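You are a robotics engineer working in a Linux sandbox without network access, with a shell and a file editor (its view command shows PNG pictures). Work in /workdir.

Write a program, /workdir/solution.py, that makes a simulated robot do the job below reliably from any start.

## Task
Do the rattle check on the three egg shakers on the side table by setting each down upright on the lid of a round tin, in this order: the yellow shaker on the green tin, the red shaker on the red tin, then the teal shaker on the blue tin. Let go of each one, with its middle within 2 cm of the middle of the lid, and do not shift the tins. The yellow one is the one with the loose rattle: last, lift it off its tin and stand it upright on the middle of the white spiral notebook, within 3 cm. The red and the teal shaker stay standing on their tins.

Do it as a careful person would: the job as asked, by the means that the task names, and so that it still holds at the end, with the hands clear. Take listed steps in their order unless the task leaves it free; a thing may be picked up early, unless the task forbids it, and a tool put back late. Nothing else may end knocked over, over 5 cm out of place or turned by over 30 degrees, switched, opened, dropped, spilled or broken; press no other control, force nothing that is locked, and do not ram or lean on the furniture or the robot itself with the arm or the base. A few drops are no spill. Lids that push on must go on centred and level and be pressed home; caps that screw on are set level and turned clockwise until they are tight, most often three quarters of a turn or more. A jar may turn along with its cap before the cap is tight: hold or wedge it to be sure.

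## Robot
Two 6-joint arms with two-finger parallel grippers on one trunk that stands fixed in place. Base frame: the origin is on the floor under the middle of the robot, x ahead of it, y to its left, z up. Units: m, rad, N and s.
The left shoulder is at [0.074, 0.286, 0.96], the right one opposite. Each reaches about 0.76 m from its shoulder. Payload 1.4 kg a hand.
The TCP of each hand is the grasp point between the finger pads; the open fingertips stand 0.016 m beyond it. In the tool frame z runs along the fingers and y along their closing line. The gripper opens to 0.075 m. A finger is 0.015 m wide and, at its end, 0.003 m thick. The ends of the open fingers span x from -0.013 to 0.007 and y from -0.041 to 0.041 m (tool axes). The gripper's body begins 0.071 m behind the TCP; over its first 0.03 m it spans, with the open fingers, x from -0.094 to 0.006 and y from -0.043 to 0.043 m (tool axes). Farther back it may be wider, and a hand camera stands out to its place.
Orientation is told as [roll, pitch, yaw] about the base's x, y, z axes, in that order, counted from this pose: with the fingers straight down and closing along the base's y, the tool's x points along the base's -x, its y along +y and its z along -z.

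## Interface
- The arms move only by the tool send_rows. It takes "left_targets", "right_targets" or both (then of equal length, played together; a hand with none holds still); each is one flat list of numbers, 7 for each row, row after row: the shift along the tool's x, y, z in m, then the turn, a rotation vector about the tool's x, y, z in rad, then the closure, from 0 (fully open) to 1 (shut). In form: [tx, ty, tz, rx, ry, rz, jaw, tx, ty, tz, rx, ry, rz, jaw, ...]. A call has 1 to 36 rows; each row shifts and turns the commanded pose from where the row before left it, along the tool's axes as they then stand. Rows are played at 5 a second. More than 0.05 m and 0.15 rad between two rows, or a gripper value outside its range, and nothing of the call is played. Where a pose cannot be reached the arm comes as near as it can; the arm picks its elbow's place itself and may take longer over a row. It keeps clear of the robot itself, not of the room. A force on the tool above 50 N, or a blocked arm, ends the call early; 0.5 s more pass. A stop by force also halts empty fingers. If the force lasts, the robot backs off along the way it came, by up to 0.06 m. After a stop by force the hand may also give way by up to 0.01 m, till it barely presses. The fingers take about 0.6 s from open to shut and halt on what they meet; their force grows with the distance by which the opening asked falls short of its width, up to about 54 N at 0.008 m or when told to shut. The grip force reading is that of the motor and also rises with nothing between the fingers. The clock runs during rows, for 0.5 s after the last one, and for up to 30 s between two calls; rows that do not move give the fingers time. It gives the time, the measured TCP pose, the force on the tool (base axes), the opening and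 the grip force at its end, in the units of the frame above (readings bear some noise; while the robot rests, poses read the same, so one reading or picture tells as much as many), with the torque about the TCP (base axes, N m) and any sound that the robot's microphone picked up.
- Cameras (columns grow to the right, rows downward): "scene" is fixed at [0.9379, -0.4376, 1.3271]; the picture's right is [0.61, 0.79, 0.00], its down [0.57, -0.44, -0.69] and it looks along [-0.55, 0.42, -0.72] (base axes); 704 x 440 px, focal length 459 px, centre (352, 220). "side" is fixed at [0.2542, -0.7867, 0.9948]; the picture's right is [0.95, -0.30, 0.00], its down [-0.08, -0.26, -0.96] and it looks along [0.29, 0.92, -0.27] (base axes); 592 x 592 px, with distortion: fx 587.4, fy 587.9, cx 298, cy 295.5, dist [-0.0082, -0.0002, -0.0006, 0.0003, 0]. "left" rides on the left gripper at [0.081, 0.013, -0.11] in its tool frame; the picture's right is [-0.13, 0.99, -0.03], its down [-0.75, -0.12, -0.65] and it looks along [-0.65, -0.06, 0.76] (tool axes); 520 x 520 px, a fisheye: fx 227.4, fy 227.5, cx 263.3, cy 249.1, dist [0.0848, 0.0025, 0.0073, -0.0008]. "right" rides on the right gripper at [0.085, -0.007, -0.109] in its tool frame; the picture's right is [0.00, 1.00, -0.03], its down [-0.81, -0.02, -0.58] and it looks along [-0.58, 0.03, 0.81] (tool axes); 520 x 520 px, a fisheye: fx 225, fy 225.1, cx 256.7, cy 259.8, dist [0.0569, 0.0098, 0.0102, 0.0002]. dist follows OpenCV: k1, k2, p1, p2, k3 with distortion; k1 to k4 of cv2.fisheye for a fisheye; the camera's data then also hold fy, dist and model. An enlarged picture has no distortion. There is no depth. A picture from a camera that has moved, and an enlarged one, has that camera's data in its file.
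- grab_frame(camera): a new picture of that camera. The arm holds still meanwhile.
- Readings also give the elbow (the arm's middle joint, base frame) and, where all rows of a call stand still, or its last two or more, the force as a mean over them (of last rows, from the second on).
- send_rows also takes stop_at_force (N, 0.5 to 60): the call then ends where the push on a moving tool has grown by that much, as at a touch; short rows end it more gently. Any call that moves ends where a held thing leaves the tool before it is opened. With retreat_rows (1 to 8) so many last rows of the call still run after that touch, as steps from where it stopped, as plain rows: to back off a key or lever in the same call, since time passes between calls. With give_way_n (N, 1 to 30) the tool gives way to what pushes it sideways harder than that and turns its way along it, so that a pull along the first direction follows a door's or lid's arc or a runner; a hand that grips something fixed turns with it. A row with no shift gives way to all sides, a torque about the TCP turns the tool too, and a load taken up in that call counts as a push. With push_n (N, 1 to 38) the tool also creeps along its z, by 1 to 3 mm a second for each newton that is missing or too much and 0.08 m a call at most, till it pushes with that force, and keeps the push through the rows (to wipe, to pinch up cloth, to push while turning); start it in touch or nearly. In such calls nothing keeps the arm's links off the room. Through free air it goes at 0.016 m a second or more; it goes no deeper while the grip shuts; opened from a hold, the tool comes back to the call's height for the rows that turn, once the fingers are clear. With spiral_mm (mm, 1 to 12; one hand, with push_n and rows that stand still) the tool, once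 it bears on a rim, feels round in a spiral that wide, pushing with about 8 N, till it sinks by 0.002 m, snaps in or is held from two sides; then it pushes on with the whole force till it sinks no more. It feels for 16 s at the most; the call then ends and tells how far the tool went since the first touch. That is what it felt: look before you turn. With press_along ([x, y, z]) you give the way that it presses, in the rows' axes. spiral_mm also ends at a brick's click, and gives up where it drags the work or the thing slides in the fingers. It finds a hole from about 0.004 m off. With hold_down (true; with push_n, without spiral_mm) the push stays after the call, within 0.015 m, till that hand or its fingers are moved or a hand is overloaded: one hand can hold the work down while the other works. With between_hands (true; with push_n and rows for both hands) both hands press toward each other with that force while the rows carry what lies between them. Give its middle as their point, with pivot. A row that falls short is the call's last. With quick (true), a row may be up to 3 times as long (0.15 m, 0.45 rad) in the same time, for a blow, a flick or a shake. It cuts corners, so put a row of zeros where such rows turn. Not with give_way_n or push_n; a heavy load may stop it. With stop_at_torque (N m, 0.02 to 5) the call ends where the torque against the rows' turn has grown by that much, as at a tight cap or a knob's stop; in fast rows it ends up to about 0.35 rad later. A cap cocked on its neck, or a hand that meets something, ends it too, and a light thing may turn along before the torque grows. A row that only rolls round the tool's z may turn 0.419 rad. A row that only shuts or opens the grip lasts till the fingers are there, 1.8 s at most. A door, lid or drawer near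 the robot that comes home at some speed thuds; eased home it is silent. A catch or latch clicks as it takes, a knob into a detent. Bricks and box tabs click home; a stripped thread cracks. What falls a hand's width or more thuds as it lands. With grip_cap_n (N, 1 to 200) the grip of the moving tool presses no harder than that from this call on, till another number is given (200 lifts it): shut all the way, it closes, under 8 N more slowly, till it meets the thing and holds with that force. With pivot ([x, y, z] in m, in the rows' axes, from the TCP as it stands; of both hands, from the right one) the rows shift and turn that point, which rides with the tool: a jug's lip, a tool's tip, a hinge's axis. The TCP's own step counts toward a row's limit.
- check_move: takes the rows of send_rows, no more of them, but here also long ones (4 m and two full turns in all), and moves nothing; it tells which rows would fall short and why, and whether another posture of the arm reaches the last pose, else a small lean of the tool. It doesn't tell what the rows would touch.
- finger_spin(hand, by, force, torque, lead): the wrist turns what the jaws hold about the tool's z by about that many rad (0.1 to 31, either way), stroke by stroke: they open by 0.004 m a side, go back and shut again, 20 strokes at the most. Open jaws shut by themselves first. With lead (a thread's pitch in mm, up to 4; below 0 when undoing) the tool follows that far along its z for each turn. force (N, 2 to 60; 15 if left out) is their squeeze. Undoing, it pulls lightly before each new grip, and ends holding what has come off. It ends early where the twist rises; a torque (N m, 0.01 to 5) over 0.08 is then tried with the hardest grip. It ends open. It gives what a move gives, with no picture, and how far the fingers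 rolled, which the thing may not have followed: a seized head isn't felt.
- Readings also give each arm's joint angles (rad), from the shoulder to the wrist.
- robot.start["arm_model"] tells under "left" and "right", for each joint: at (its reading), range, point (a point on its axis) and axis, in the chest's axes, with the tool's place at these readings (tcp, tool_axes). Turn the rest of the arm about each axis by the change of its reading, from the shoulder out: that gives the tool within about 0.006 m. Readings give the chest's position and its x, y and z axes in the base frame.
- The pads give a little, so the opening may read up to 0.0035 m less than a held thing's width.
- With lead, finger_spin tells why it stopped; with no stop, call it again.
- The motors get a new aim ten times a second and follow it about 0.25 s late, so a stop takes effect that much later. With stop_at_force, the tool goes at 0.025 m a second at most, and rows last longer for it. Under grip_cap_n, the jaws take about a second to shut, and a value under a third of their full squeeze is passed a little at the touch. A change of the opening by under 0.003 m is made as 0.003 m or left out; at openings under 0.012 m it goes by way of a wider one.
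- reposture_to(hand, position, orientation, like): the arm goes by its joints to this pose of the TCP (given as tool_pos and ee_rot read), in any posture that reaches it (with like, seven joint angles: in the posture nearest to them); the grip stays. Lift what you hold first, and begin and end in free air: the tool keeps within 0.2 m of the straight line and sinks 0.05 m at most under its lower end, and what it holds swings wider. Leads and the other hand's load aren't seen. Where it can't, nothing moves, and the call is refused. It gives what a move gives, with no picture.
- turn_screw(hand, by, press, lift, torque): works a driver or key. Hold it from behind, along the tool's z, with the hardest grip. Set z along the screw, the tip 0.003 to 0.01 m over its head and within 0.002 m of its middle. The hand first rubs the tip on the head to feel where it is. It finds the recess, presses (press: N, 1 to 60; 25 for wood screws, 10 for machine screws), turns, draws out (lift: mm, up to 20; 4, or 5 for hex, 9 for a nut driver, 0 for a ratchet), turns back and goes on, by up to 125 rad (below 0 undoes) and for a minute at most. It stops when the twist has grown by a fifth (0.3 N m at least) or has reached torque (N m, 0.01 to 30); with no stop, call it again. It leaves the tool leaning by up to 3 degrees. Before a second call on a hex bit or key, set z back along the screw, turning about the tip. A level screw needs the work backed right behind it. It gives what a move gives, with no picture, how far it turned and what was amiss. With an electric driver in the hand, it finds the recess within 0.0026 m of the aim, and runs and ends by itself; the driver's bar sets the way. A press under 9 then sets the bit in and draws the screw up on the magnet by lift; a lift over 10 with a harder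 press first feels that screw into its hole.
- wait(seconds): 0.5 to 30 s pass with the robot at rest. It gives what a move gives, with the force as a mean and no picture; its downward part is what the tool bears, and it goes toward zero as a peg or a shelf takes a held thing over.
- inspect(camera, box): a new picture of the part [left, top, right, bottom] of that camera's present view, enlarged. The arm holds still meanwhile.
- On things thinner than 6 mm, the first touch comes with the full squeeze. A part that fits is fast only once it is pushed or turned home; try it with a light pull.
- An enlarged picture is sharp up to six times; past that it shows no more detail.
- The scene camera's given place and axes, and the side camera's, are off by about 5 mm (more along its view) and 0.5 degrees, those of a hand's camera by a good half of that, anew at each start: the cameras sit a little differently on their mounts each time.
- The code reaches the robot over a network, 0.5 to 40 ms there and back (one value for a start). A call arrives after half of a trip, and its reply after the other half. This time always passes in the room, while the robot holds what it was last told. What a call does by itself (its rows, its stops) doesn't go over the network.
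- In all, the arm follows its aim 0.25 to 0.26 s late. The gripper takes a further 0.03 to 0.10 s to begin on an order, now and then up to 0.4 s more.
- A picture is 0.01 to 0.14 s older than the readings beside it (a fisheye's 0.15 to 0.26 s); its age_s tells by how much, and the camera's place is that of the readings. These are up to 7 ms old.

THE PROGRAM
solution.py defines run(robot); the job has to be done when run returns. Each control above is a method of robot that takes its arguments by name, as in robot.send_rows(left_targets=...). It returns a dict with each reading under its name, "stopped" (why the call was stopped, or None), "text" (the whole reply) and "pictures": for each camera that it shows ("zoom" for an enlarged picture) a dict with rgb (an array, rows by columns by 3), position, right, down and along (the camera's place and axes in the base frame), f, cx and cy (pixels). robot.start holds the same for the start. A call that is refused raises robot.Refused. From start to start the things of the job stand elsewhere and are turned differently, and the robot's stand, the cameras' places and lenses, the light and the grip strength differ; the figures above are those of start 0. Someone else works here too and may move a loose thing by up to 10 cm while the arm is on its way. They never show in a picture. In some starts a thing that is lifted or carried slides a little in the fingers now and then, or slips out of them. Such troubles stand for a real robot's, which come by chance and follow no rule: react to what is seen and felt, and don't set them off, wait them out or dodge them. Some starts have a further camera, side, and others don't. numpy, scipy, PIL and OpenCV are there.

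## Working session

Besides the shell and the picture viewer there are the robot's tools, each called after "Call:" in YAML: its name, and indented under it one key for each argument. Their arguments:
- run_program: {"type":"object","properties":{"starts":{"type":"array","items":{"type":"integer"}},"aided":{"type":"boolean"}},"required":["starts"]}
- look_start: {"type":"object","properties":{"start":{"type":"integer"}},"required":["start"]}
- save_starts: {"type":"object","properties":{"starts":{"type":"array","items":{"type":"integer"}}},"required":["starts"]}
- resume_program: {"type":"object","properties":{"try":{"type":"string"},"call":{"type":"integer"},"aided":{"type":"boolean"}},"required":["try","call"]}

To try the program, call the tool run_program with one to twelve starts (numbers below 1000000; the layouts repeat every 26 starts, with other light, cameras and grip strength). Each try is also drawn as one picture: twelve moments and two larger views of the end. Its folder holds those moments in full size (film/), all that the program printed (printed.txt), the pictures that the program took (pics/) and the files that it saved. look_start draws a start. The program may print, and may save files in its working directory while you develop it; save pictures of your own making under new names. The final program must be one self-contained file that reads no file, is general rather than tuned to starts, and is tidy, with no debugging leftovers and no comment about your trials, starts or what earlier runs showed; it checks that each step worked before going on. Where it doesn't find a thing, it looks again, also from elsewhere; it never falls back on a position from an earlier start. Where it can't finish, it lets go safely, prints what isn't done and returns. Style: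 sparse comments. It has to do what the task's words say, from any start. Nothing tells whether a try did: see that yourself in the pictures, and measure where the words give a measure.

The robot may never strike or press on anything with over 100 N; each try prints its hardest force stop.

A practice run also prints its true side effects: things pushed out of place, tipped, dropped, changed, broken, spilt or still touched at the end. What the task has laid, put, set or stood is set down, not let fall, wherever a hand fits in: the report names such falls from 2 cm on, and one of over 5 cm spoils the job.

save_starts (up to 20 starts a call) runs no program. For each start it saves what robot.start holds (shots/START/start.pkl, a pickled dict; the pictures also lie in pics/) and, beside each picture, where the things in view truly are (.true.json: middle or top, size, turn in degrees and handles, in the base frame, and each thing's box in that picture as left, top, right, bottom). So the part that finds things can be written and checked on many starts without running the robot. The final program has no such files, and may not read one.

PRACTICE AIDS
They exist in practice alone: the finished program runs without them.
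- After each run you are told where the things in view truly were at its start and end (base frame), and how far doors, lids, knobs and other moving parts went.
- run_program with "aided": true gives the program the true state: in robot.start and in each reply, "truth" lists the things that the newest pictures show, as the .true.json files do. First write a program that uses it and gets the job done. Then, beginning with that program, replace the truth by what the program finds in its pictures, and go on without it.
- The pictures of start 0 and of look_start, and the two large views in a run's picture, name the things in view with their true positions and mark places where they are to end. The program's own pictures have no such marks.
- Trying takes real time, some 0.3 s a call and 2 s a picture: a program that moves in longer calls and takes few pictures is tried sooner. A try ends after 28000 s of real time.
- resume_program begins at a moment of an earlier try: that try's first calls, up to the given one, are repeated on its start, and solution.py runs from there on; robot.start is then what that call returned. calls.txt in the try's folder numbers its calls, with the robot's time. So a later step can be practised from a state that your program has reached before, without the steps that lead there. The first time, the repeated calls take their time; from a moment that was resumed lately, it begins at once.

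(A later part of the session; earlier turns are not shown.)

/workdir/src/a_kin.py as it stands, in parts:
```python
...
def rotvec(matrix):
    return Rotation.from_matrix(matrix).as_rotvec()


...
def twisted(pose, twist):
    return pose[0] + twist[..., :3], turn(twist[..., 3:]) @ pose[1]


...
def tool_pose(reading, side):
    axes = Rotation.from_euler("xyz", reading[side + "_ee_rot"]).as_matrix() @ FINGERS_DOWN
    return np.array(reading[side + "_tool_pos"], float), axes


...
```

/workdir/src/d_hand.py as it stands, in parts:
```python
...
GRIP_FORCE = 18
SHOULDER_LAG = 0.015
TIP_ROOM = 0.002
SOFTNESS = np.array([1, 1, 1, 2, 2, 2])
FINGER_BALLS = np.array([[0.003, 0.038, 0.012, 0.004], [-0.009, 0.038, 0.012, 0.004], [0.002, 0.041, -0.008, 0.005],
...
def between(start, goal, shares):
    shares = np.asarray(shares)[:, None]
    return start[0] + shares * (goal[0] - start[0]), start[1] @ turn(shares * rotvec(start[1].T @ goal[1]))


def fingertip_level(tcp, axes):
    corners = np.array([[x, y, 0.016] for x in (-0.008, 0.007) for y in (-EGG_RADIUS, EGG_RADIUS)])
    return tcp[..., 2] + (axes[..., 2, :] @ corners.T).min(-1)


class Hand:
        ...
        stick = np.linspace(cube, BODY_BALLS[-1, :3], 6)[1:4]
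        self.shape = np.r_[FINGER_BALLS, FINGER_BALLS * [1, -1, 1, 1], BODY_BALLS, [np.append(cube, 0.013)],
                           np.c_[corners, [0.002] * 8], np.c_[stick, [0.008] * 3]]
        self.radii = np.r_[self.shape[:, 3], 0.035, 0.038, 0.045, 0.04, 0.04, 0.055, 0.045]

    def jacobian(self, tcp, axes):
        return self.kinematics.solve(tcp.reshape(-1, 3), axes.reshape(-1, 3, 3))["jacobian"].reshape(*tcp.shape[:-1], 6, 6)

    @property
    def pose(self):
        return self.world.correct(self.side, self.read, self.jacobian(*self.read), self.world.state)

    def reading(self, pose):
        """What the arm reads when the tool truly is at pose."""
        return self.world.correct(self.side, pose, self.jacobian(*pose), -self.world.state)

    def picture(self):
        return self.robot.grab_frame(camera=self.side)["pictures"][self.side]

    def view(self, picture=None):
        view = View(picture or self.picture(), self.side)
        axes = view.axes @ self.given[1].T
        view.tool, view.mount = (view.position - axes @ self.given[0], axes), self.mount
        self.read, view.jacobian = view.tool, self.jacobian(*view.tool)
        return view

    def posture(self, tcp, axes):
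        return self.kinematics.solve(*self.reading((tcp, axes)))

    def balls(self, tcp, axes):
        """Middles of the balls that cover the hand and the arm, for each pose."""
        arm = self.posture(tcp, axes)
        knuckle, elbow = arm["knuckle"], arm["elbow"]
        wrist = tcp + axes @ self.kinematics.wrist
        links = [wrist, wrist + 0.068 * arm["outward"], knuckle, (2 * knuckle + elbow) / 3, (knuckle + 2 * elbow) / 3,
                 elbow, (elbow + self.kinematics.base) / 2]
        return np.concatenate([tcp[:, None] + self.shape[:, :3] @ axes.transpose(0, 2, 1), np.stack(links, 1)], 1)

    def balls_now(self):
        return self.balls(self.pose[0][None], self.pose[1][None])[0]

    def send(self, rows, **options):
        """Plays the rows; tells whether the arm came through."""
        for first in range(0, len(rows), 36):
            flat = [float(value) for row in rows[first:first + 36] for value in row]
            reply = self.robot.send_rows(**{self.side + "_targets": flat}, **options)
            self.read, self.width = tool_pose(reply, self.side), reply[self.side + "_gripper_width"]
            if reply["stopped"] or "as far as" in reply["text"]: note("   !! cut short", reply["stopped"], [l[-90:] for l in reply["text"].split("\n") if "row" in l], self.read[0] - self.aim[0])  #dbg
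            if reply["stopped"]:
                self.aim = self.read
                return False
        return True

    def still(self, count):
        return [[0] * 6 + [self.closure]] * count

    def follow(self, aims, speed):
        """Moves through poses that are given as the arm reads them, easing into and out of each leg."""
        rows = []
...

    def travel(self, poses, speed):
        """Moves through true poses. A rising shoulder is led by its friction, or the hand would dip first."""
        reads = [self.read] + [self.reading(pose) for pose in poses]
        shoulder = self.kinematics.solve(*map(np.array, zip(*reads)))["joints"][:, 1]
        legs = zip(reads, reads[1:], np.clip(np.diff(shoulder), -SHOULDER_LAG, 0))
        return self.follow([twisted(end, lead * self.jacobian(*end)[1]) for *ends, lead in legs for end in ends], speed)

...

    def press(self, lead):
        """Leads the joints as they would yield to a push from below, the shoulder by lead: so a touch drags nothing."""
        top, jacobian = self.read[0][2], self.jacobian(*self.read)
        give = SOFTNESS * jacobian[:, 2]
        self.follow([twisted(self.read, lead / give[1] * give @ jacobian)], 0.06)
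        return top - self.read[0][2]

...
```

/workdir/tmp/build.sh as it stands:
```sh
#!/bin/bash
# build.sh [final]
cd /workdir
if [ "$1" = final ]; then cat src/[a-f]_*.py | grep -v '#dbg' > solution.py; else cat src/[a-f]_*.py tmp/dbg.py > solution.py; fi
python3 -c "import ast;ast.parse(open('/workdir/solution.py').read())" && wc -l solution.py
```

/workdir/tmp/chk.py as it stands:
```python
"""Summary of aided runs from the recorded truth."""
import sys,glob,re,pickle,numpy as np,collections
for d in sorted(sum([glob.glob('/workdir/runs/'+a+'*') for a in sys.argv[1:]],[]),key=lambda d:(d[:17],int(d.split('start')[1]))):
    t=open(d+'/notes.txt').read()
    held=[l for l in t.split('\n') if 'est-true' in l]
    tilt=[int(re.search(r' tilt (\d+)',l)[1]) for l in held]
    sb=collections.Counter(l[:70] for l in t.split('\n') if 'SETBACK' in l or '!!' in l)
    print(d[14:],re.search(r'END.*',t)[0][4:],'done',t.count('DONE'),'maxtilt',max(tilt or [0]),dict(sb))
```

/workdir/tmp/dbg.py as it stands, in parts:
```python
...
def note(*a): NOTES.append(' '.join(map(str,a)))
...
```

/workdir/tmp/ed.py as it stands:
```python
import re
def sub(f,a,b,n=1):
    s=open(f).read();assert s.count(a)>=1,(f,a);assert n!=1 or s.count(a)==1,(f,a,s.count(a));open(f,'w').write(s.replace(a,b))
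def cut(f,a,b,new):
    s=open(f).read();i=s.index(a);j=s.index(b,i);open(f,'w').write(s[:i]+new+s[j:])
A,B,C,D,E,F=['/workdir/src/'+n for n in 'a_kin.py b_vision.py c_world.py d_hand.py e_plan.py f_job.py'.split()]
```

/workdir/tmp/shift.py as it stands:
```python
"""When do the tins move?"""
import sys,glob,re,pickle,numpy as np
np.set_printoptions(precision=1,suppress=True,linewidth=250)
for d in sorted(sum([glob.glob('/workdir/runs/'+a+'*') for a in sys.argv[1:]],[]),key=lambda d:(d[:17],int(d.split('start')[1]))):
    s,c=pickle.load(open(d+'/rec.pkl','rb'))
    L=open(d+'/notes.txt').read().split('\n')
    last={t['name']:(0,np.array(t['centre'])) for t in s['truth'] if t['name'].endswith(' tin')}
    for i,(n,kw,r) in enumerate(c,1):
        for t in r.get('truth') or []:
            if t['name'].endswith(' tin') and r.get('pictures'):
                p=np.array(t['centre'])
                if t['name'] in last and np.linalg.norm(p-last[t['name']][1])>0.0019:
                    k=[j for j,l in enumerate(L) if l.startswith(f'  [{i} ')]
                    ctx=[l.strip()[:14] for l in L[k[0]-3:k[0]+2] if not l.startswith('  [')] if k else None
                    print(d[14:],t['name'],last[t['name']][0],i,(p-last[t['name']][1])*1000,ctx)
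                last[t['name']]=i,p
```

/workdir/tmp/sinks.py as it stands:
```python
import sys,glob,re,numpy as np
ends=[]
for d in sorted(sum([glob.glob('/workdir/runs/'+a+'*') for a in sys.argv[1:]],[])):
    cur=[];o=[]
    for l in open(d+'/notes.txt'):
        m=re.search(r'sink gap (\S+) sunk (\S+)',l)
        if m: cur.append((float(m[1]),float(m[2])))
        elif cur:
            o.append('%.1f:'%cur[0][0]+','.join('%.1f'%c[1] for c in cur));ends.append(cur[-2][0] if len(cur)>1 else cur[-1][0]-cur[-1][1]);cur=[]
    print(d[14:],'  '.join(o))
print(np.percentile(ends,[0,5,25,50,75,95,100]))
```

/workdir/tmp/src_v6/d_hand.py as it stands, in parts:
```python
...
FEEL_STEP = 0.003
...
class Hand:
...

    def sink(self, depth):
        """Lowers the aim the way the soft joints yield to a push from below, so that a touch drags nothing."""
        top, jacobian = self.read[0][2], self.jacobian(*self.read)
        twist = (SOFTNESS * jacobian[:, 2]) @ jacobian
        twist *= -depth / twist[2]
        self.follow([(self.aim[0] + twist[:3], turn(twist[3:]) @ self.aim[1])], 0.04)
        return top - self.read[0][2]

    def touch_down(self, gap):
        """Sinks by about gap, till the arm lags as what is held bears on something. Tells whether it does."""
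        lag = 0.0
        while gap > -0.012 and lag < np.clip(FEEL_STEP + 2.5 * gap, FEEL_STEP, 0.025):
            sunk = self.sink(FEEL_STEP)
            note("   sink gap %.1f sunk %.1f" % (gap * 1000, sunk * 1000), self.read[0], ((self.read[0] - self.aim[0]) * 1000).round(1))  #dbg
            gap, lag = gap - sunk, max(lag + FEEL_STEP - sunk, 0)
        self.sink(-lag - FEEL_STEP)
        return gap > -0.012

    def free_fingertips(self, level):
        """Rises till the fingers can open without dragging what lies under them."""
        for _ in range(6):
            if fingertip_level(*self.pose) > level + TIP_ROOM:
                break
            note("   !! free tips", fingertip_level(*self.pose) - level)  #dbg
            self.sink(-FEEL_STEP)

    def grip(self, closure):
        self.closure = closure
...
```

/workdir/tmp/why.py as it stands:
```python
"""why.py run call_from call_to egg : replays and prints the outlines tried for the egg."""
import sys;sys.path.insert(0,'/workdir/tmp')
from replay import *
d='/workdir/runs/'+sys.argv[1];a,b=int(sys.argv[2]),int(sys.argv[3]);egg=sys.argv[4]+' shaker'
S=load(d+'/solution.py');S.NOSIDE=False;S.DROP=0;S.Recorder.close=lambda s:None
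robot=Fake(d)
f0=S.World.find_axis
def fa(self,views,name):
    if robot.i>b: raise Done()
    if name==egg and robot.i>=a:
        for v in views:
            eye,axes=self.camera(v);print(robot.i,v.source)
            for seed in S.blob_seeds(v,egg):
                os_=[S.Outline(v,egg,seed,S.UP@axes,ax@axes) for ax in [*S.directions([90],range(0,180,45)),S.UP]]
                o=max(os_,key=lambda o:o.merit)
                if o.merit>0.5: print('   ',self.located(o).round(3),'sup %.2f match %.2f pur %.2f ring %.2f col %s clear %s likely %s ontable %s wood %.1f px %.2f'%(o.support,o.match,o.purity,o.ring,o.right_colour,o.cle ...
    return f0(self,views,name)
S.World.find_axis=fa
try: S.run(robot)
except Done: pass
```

```bash
cd /workdir && cp -r src tmp/src_v7_bad && python3 - <<'E'
import sys;sys.path.insert(0,'tmp')
from ed import *
sub(D,"SHOULDER_LAG = 0.015\n","SHOULDER_LAG = 0.015\nFEEL_STEP = 0.003\n")
cut(D,"    def send(self","    def travel(self",'''    @property
    def lag(self):
        return np.linalg.norm(self.read[0] - self.aim[0])

    def send(self, rows, **options):
        """Plays the rows; tells whether the arm came through. Where it did not, the robot has given up its aim."""
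        for first in range(0, len(rows), 36):
            flat = [float(value) for row in rows[first:first + 36] for value in row]
            reply = self.robot.send_rows(**{self.side + "_targets": flat}, **options)
            self.read, self.width = tool_pose(reply, self.side), reply[self.side + "_gripper_width"]
            if reply["stopped"] or "as far as" in reply["text"]: note("   !! cut short", reply["stopped"], [l[-90:] for l in reply["text"].split("\\n") if "row" in l], self.read[0] - self.aim[0])  #dbg
            if reply["stopped"] or "out of reach" in reply["text"]:
                missed, self.aim = self.lag, self.read
                return not reply["stopped"] and missed < 0.02
        return True

    def still(self, count):
        return [[0] * 6 + [self.closure]] * count

    def glide(self, aims, speed):
        """Moves through poses that are given as the arm reads them, easing into and out of each leg."""
        rows = []
        for aim in aims:
            way, angle = np.linalg.norm(aim[0] - self.aim[0]), np.linalg.norm(rotvec(self.aim[1].T @ aim[1]))
            count = max(int(np.ceil(5 * max(way / speed, angle / 0.45))), 1)
            for tcp, axes in zip(*between(self.aim, aim, (1 - np.cos(np.linspace(0, np.pi, count + 1)[1:])) / 2)):
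                rows.append([*(tcp - self.aim[0]) @ self.aim[1], *rotvec(self.aim[1].T @ axes), self.closure])
                self.aim = tcp, axes
        return self.send(rows + self.still(1))

    def relax(self):
        """Brings the aim back to the tool, so that it presses on nothing."""
        self.glide([self.read], 0.06)

    def follow(self, aims, speed):
        if self.glide(aims, speed) and self.lag < 0.03:
            return True
        note("   !! lag", self.lag)  #dbg
        self.relax()
        return False

''')
s=open(D).read();s=s[:s.index("    def press(self")]+'''    def sink(self, depth):
        """Lowers the aim the way the soft joints yield to a push from below, so that a touch drags nothing."""
        jacobian = self.jacobian(*self.read)
        twist = (SOFTNESS * jacobian[:, 2]) @ jacobian
        return self.glide([twisted(self.aim, -depth / twist[2] * twist)], 0.04)

    def touch_down(self, gap):
        """Sinks by about gap, till the arm trails as what is held bears on something. Tells whether it does."""
        behind, height = 0.0, self.read[0][2]
        while gap > -0.012 and behind < np.clip(FEEL_STEP + 2.5 * gap, FEEL_STEP, 0.022) and self.sink(FEEL_STEP):
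            sunk, height = height - self.read[0][2], self.read[0][2]
            note("   sink gap %.1f sunk %.1f" % (gap * 1000, sunk * 1000), self.read[0], ((self.read[0] - self.aim[0]) * 1000).round(1))  #dbg
            gap, behind = gap - sunk, max(behind + FEEL_STEP - sunk, 0)
        self.relax()
        return gap > -0.012

    def free_fingertips(self, level):
        """Rises till the fingers can open without dragging what lies under them."""
        for _ in range(6):
            if fingertip_level(*self.pose) < level + TIP_ROOM:
                note("   !! free tips", fingertip_level(*self.pose) - level)  #dbg
                self.sink(-FEEL_STEP)

    def grip(self, closure):
        self.closure = closure
        self.send(self.still(4), grip_cap_n=GRIP_FORCE)
'''
open(D,'w').write(s)
E
tmp/build.sh; grep -n "follow" tmp/plans.py tmp/why.py tmp/replay.py
```

```text
1663 solution.py
tmp/plans.py:12:        def follow(aims,speed,h=h): h.read=h.aim=aims[-1];return True
tmp/plans.py:13:        h.follow=follow
```

Call:
run_program:
  starts: [74,52,67,70,75,60]
  aided: true

```text
start 74: the program ran to its end; ended at 183 s after 154 calls; force stops 0; side effects: none; picture: runs/020_start74/film.png
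truly, at the start (base frame, m): egg shaker middle [0.448, -0.115, 0.586], turned -23.0 degrees; flux tin middle [0.581, -0.033, 0.57], turned -56.0 degrees; egg shaker middle [0.575, -0.242, 0.586], turned -48.0 degrees; tip cleaner tin middle [0.593, -0.138, 0.57], turned -108.0 degrees; egg shaker middle [0.523, 0.12, 0.586], turned -115.0 degrees; fader grease tin middle [0.668, -0.002, 0.57], turned -45.0 degrees; spiral notebook middle [0.403, 0.028, 0.565], turned -51.0 degrees; booth microphone plug latch middle [0.68, -0.357, 0.58], turned to -0.0 degrees (shut 0.0, open 11.0); booth microphone plug middle [0.677, -0.364, 0.568], turned -19.0 degrees
truly, at the end (base frame, m): egg shaker middle [0.404, 0.021, 0.598], turned -7.0 degrees; flux tin middle [0.581, -0.033, 0.57], turned -56.0 degrees; egg shaker middle [0.59, -0.138, 0.608], turned -39.0 degrees; tip cleaner tin middle [0.593, -0.138, 0.57], turned -108.0 degrees; egg shaker middle [0.661, -0.009, 0.608], turned -84.0 degrees; fader grease tin middle [0.671, -0.003, 0.57], turned -46.0 degrees; spiral notebook middle [0.403, 0.028, 0.565], turned -51.0 degrees; earbud case middle [0.829, -0.142, 0.566], turned -44.0 degrees; booth microphone plug latch middle [0.68, -0.357, 0.58], turned to -0.0 degrees (shut 0.0, open 11.0); booth microphone plug middle [0.677, -0.364, 0.568], turned -19.0 degrees
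truly, parts that move: booth microphone plug latch turns from 0 (shut) to 11 (open) degrees: -0 at the start, -0 to -0 on the way, -0 at the end

start 52: the program ran to its end; ended at 128 s after 111 calls; force stops 0; side effects: none; picture: runs/020_start52/film.png
truly, at the start (base frame, m): egg shaker middle [0.517, -0.203, 0.654], turned -44.0 degrees; flux tin middle [0.596, -0.127, 0.636], turned -66.0 degrees; egg shaker middle [0.604, -0.293, 0.654], turned -35.0 degrees; tip cleaner tin middle [0.688, -0.215, 0.636], turned -67.0 degrees; egg shaker middle [0.585, 0.084, 0.654], turned -47.0 degrees; fader grease tin middle [0.684, -0.016, 0.636], turned -35.0 degrees; spiral notebook middle [0.441, -0.042, 0.631], turned -43.0 degrees
truly, at the end (base frame, m): egg shaker middle [0.439, -0.041, 0.667], turned -24.0 degrees; flux tin middle [0.597, -0.127, 0.636], turned -66.0 degrees; egg shaker middle [0.688, -0.215, 0.678], turned -25.0 degrees; tip cleaner tin middle [0.688, -0.215, 0.636], turned -67.0 degrees; egg shaker middle [0.68, -0.013, 0.678], turned -58.0 degrees; fader grease tin middle [0.688, -0.019, 0.636], turned -35.0 degrees; spiral notebook middle [0.441, -0.042, 0.631], turned -43.0 degrees
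truly, parts that move: booth microphone plug latch turns from 0 (shut) to 11 (open) degrees: -0 at the start, -0 to -0 on the way, -0 at the end

start 67: the program ran to its end; ended at 126 s after 110 calls; force stops 0; side effects: none; picture: runs/020_start67/film.png
truly, at the start (base frame, m): egg shaker middle [0.505, -0.161, 0.603], turned 173.0 degrees; flux tin middle [0.579, -0.091, 0.586], turned -174.0 degrees; egg shaker middle [0.6, -0.289, 0.603], turned 15.0 degrees; tip cleaner tin middle [0.646, -0.193, 0.586], turned -85.0 degrees; egg shaker middle [0.528, 0.122, 0.603], turned -44.0 degrees; fader grease tin middle [0.633, 0.008, 0.586], turned 18.0 degrees; spiral notebook middle [0.407, 0.021, 0.581], turned -44.0 degrees; booth microphone plug middle [0.718, -0.301, 0.601], turned -42.0 degrees
truly, at the end (base frame, m): egg shaker middle [0.405, 0.014, 0.615], turned -162.0 degrees; flux tin middle [0.579, -0.09, 0.586], turned -174.0 degrees; egg shaker middle [0.645, -0.194, 0.625], turned 19.0 degrees; tip cleaner tin middle [0.647, -0.193, 0.586], turned -85.0 degrees; egg shaker middle [0.632, 0.008, 0.625], turned -64.0 degrees; fader grease tin middle [0.633, 0.008, 0.586], turned 18.0 degrees; spiral notebook middle [0.407, 0.021, 0.581], turned -44.0 degrees
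truly, parts that move: booth microphone plug latch turns from 0 (shut) to 11 (open) degrees: -0 at the start, -0 to -0 on the way, -0 at the end

start 70: the program ran to its end; ended at 125 s after 110 calls; force stops 0; side effects: none; picture: runs/020_start70/film.png
truly, at the start (base frame, m): egg shaker middle [0.473, -0.13, 0.604], turned 25.0 degrees; flux tin middle [0.532, -0.026, 0.587], turned 168.0 degrees; egg shaker middle [0.586, -0.19, 0.604], turned 29.0 degrees; tip cleaner tin middle [0.685, -0.151, 0.587], turned 5.0 degrees; egg shaker middle [0.533, 0.124, 0.604], turned 48.0 degrees; fader grease tin middle [0.674, 0.036, 0.587], turned 100.0 degrees; spiral notebook middle [0.399, 0.047, 0.582], turned -49.0 degrees
truly, at the end (base frame, m): egg shaker middle [0.393, 0.05, 0.616], turned 30.0 degrees; flux tin middle [0.532, -0.025, 0.587], turned 168.0 degrees; egg shaker middle [0.686, -0.151, 0.626], turned 28.0 degrees; tip cleaner tin middle [0.685, -0.151, 0.587], turned 5.0 degrees; egg shaker middle [0.666, 0.041, 0.626], turned 22.0 degrees; fader grease tin middle [0.675, 0.036, 0.587], turned 100.0 degrees; spiral notebook middle [0.399, 0.047, 0.582], turned -49.0 degrees
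truly, parts that move: booth microphone plug latch turns from 0 (shut) to 11 (open) degrees: -0 at the start, -0 to -0 on the way, -0 at the end

start 75: the program ran to its end; ended at 134 s after 109 calls; force stops 0; side effects: none; picture: runs/020_start75/film.png
truly, at the start (base frame, m): egg shaker middle [0.574, -0.133, 0.641], turned 39.0 degrees; flux tin middle [0.643, -0.104, 0.623], turned 97.0 degrees; egg shaker middle [0.69, -0.323, 0.641], turned 115.0 degrees; tip cleaner tin middle [0.738, -0.133, 0.623], turned 51.0 degrees; egg shaker middle [0.601, 0.082, 0.641], turned -113.0 degrees; fader grease tin middle [0.705, 0.029, 0.623], turned -127.0 degrees; spiral notebook middle [0.439, -0.023, 0.618], turned 122.0 degrees
truly, at the end (base frame, m): egg shaker middle [0.437, -0.025, 0.653], turned 54.0 degrees; flux tin middle [0.643, -0.104, 0.623], turned 97.0 degrees; egg shaker middle [0.723, -0.137, 0.663], turned 125.0 degrees; tip cleaner tin middle [0.738, -0.133, 0.623], turned 51.0 degrees; egg shaker middle [0.7, 0.032, 0.663], turned -119.0 degrees; fader grease tin middle [0.707, 0.028, 0.623], turned -127.0 degrees; spiral notebook middle [0.439, -0.023, 0.618], turned 122.0 degrees
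truly, parts that move: booth microphone plug latch turns from 0 (shut) to 11 (open) degrees: -0 at the start, -0 to -0 on the way, -0 at the end

start 60: the program ran to its end; ended at 152 s after 118 calls; force stops 0; side effects: none; picture: runs/020_start60/film.png
truly, at the start (base frame, m): egg shaker middle [0.464, -0.104, 0.587], turned -68.0 degrees; flux tin middle [0.564, 0.021, 0.571], turned -150.0 degrees; egg shaker middle [0.559, -0.145, 0.587], turned 169.0 degrees; tip cleaner tin middle [0.665, -0.046, 0.571], turned -160.0 degrees; egg shaker middle [0.53, 0.159, 0.587], turned -118.0 degrees; fader grease tin middle [0.688, 0.085, 0.571], turned -15.0 degrees; spiral notebook middle [0.385, 0.052, 0.566], turned -43.0 degrees
truly, at the end (base frame, m): egg shaker middle [0.383, 0.049, 0.599], turned -62.0 degrees; flux tin middle [0.564, 0.021, 0.571], turned -150.0 degrees; egg shaker middle [0.656, -0.049, 0.608], turned 174.0 degrees; tip cleaner tin middle [0.665, -0.046, 0.571], turned -160.0 degrees; egg shaker middle [0.676, 0.084, 0.608], turned -104.0 degrees; fader grease tin middle [0.688, 0.085, 0.571], turned -15.0 degrees; spiral notebook middle [0.385, 0.052, 0.566], turned -43.0 degrees; booth microphone plug middle [0.689, -0.222, 0.585], turned -34.0 degrees
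truly, parts that move: booth microphone plug latch turns from 0 (shut) to 11 (open) degrees: -0 at the start, -0 to -0 on the way, -0 at the end
```

```bash
cd /workdir && cp -r src tmp/src_v8 && python3 tmp/chk.py 020; python3 tmp/shift.py 020; python3 tmp/sinks.py 020 | cut -c1-220; grep -E "SETBACK|found|PLAN|plans|!!|DONE" runs/020_start74/notes.txt | cut -c1-200; grep -B14 -A8 "DONE ('teal" runs/020_start52/notes.txt | cut -c1-220
```

```text
020_start52 time 128.3 calls 111 cpu 18 done 4 maxtilt 6 {}
020_start60 time 151.5 calls 118 cpu 23 done 4 maxtilt 7 {'SETBACK the yellow shaker is no longer as it was': 1}
020_start67 time 126.4 calls 110 cpu 17 done 4 maxtilt 1 {}
020_start70 time 125.1 calls 110 cpu 15 done 4 maxtilt 5 {}
020_start74 time 182.8 calls 154 cpu 28 done 5 maxtilt 3 {'SETBACK the teal shaker is no longer as it was': 1}
020_start75 time 133.5 calls 109 cpu 17 done 4 maxtilt 6 {}
020_start52 fader grease tin 68 75 [ 4. -3.  0.] ['sink gap 0.4 s', 'sink gap -1.2 ', 'held 0.72 0.29', 'down [ 4.7 -3.']
020_start74 fader grease tin 77 83 [ 3. -2.  0.] ['sink gap -2.9 ', 'sink gap -3.3 ', 'held 0.71 0.3 ', 'down [11.1 -5.']
020_start75 fader grease tin 67 73 [ 2. -1.  0.] ['sink gap 1.5 s', 'sink gap 0.3 s', 'held 0.8 0.39 ', 'down [ 6.1 -2.']
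020_start52 2.7:1.5,0.2,-0.1  1.9:-0.5,1.1,0.6  4.9:2.0,2.5,1.6,-0.5  4.0:0.3,2.4,0.1
020_start60 4.5:1.5,2.0,0.8  2.2:0.9,0.4,0.6  2.2:1.8,0.3  2.0:1.2,0.1
020_start67 1.0:0.8,0.4  1.4:1.2,1.0  2.8:-0.2,2.7,0.4  4.3:1.8,2.1,0.3
020_start70 1.9:1.9,0.0  2.0:0.7,1.0  1.8:1.5,0.5  2.3:0.6,2.5,0.9
020_start74 3.5:0.3,2.8,1.0  2.0:0.4,1.1  -2.9:0.4,-2.9  2.1:0.2,0.3,0.3  1.6:1.3,0.4
020_start75 1.2:0.8,0.2  0.9:-1.7,1.4  2.7:1.2,1.2,-0.5  3.7:0.2,3.4,0.8
[-2.9   0.5   1.3   1.9   2.4   3.44  3.7 ]
   plans [np.float64(0.0)]
PLAN yellow shaker green tin None [0. 0. 1.] right tilt 32 place tilt 32 [-4.1  0.   1.1]
DONE ('yellow shaker', 'green tin')
   plans [np.float64(0.0)]
PLAN red shaker red tin None [0. 0. 1.] right tilt 32 place tilt 32 [-4.1  0.   1. ]
DONE ('red shaker', 'red tin')
   plans [np.float64(2.3)]
PLAN teal shaker blue tin None [0. 0. 1.] left tilt 46 place tilt 49 [-5.3  0.   1.9]
SETBACK the teal shaker is no longer as it was
  [57 t71.6] found rs?,ys,ts,gt?,rt,bt,nn z149 off [-18.  19. -15.] dh-6.1 sc 0.969 0.980 | egg [0.606, 0.072, 0.586] tilt 0 est tilt 0 on table err [-19.6  13.2  -6. ] up -0.0
   plans [np.float64(1.8)]
PLAN teal shaker blue tin None [0. 0. 1.] left tilt 46 place tilt 49 [-5.3  0.   1.9]
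DONE ('teal shaker', 'blue tin')
   plans [np.float64(0.2)]
PLAN yellow shaker notebook None [0. 0. 1.] right tilt 30 place tilt 30 [-4.   0.   0.8]
DONE ('yellow shaker', 'notebook')
  [124 t148.5] found rs?,ts,ys,bt,rt,gt,nn z211 off [ -6. -21. -29.] dh-9.8 sc 0.977 0.985 | egg [0.656, 0.004, 0.608] tilt 0 est tilt 0 on blue tin err [-12.5   6.6  -9.7] up 22.0
   plans [np.float64(1.0)]
PLAN teal shaker blue tin None [0. 0. 1.] right tilt 54 place tilt 54 [-5.8  0.   2.5]
DONE ('teal shaker', 'blue tin')
   lower lack [ -0.9  -3.8 -30.6] deg [-0.3 -0.5 -0.8]
   held 0.77 0.35 [-5.8 -0.3 -0.1] 0.0454
  [68 t80.4] look rs?,ys?,bt? z56 off [4. 6. 1.] dh1.4 sc 1.047 1.060 | egg [0.675, -0.01, 0.687] tilt 5 up 33.5 est-true [ 4.7  2.6 -0.9] esttilt 5
   lower lack [ 1.5 -1.7 -7.1] deg [-0.2 -0.6 -0.1]
   sink gap 4.9 sunk 2.0 [ 0.6737 -0.0117  0.6765] [0.3 2.4 3.8]
   sink gap 2.9 sunk 2.5 [ 0.6731 -0.0109  0.674 ] [1.1 2.5 4.3]
   sink gap 0.4 sunk 1.6 [ 0.6732 -0.0113  0.6724] [2.7 1.4 5.7]
   sink gap -1.2 sunk -0.5 [ 0.6743 -0.0124  0.6729] [ 5.2 -0.5  9.2]
   held 0.72 0.29 [-5.7 -0.3 -0.2] 0.0454
  [75 t86.7] look rs?,ys z49 off [5. 5. 1.] dh1.4 sc 1.047 1.060 | egg [0.678, -0.012, 0.679] tilt 6 up 25.5 est-true [ 5.1  3.3 -0.1] esttilt 6
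   down [ 4.7 -3.9  0.3] offset [-7.2  3.6  0. ]
   tips 10.4
  [77 t88.7] look ts?,rs?,ys z44 off [4. 5. 1.] dh1.5 sc 1.047 1.060 | egg [0.68, -0.013, 0.678] tilt 0 up 24.5
  [79 t91.9] look rs?,ts,ys,bt?,gt?,rt? z147 off [4. 5. 0.] dh1.3 sc 1.048 1.061 | egg [0.68, -0.013, 0.678] tilt 0 up 24.5
DONE ('teal shaker', 'blue tin')
   plans [np.float64(0.0)]
PLAN yellow shaker notebook None [0. 0. 1.] right tilt 32 place tilt 32 [-4.4  0.   0.6]
  park left [0.404  0.1937 0.9599]
   route 0.2 [array([ 0.677, -0.006,  0.147]), array([0.404, 0.194, 0.335]), array([0.404, 0.194, 0.335])]
   route 0.2 [array([ 0.692, -0.211,  0.143]), array([ 0.601, -0.125,  0.141]), array([ 0.601, -0.125,  0.141])]
  [82 t99.8] look rs,ts,gt?,rt,ys,bt? z138 off [6. 2. 6.] dh1.4 sc 1.047 1.060 | egg [0.597, -0.126, 0.678] tilt 0 up 24.5
   take lack [48.8 -0.1 72.2] deg [-0.1  0.1 -0.4]
  [84 t101.4] look ts?,rs,gt?,ys,rt,bt? z121 off [6. 2. 7.] dh1.4 sc 1.047 1.060 | egg [0.597, -0.126, 0.678] tilt 0 up 24.5
```

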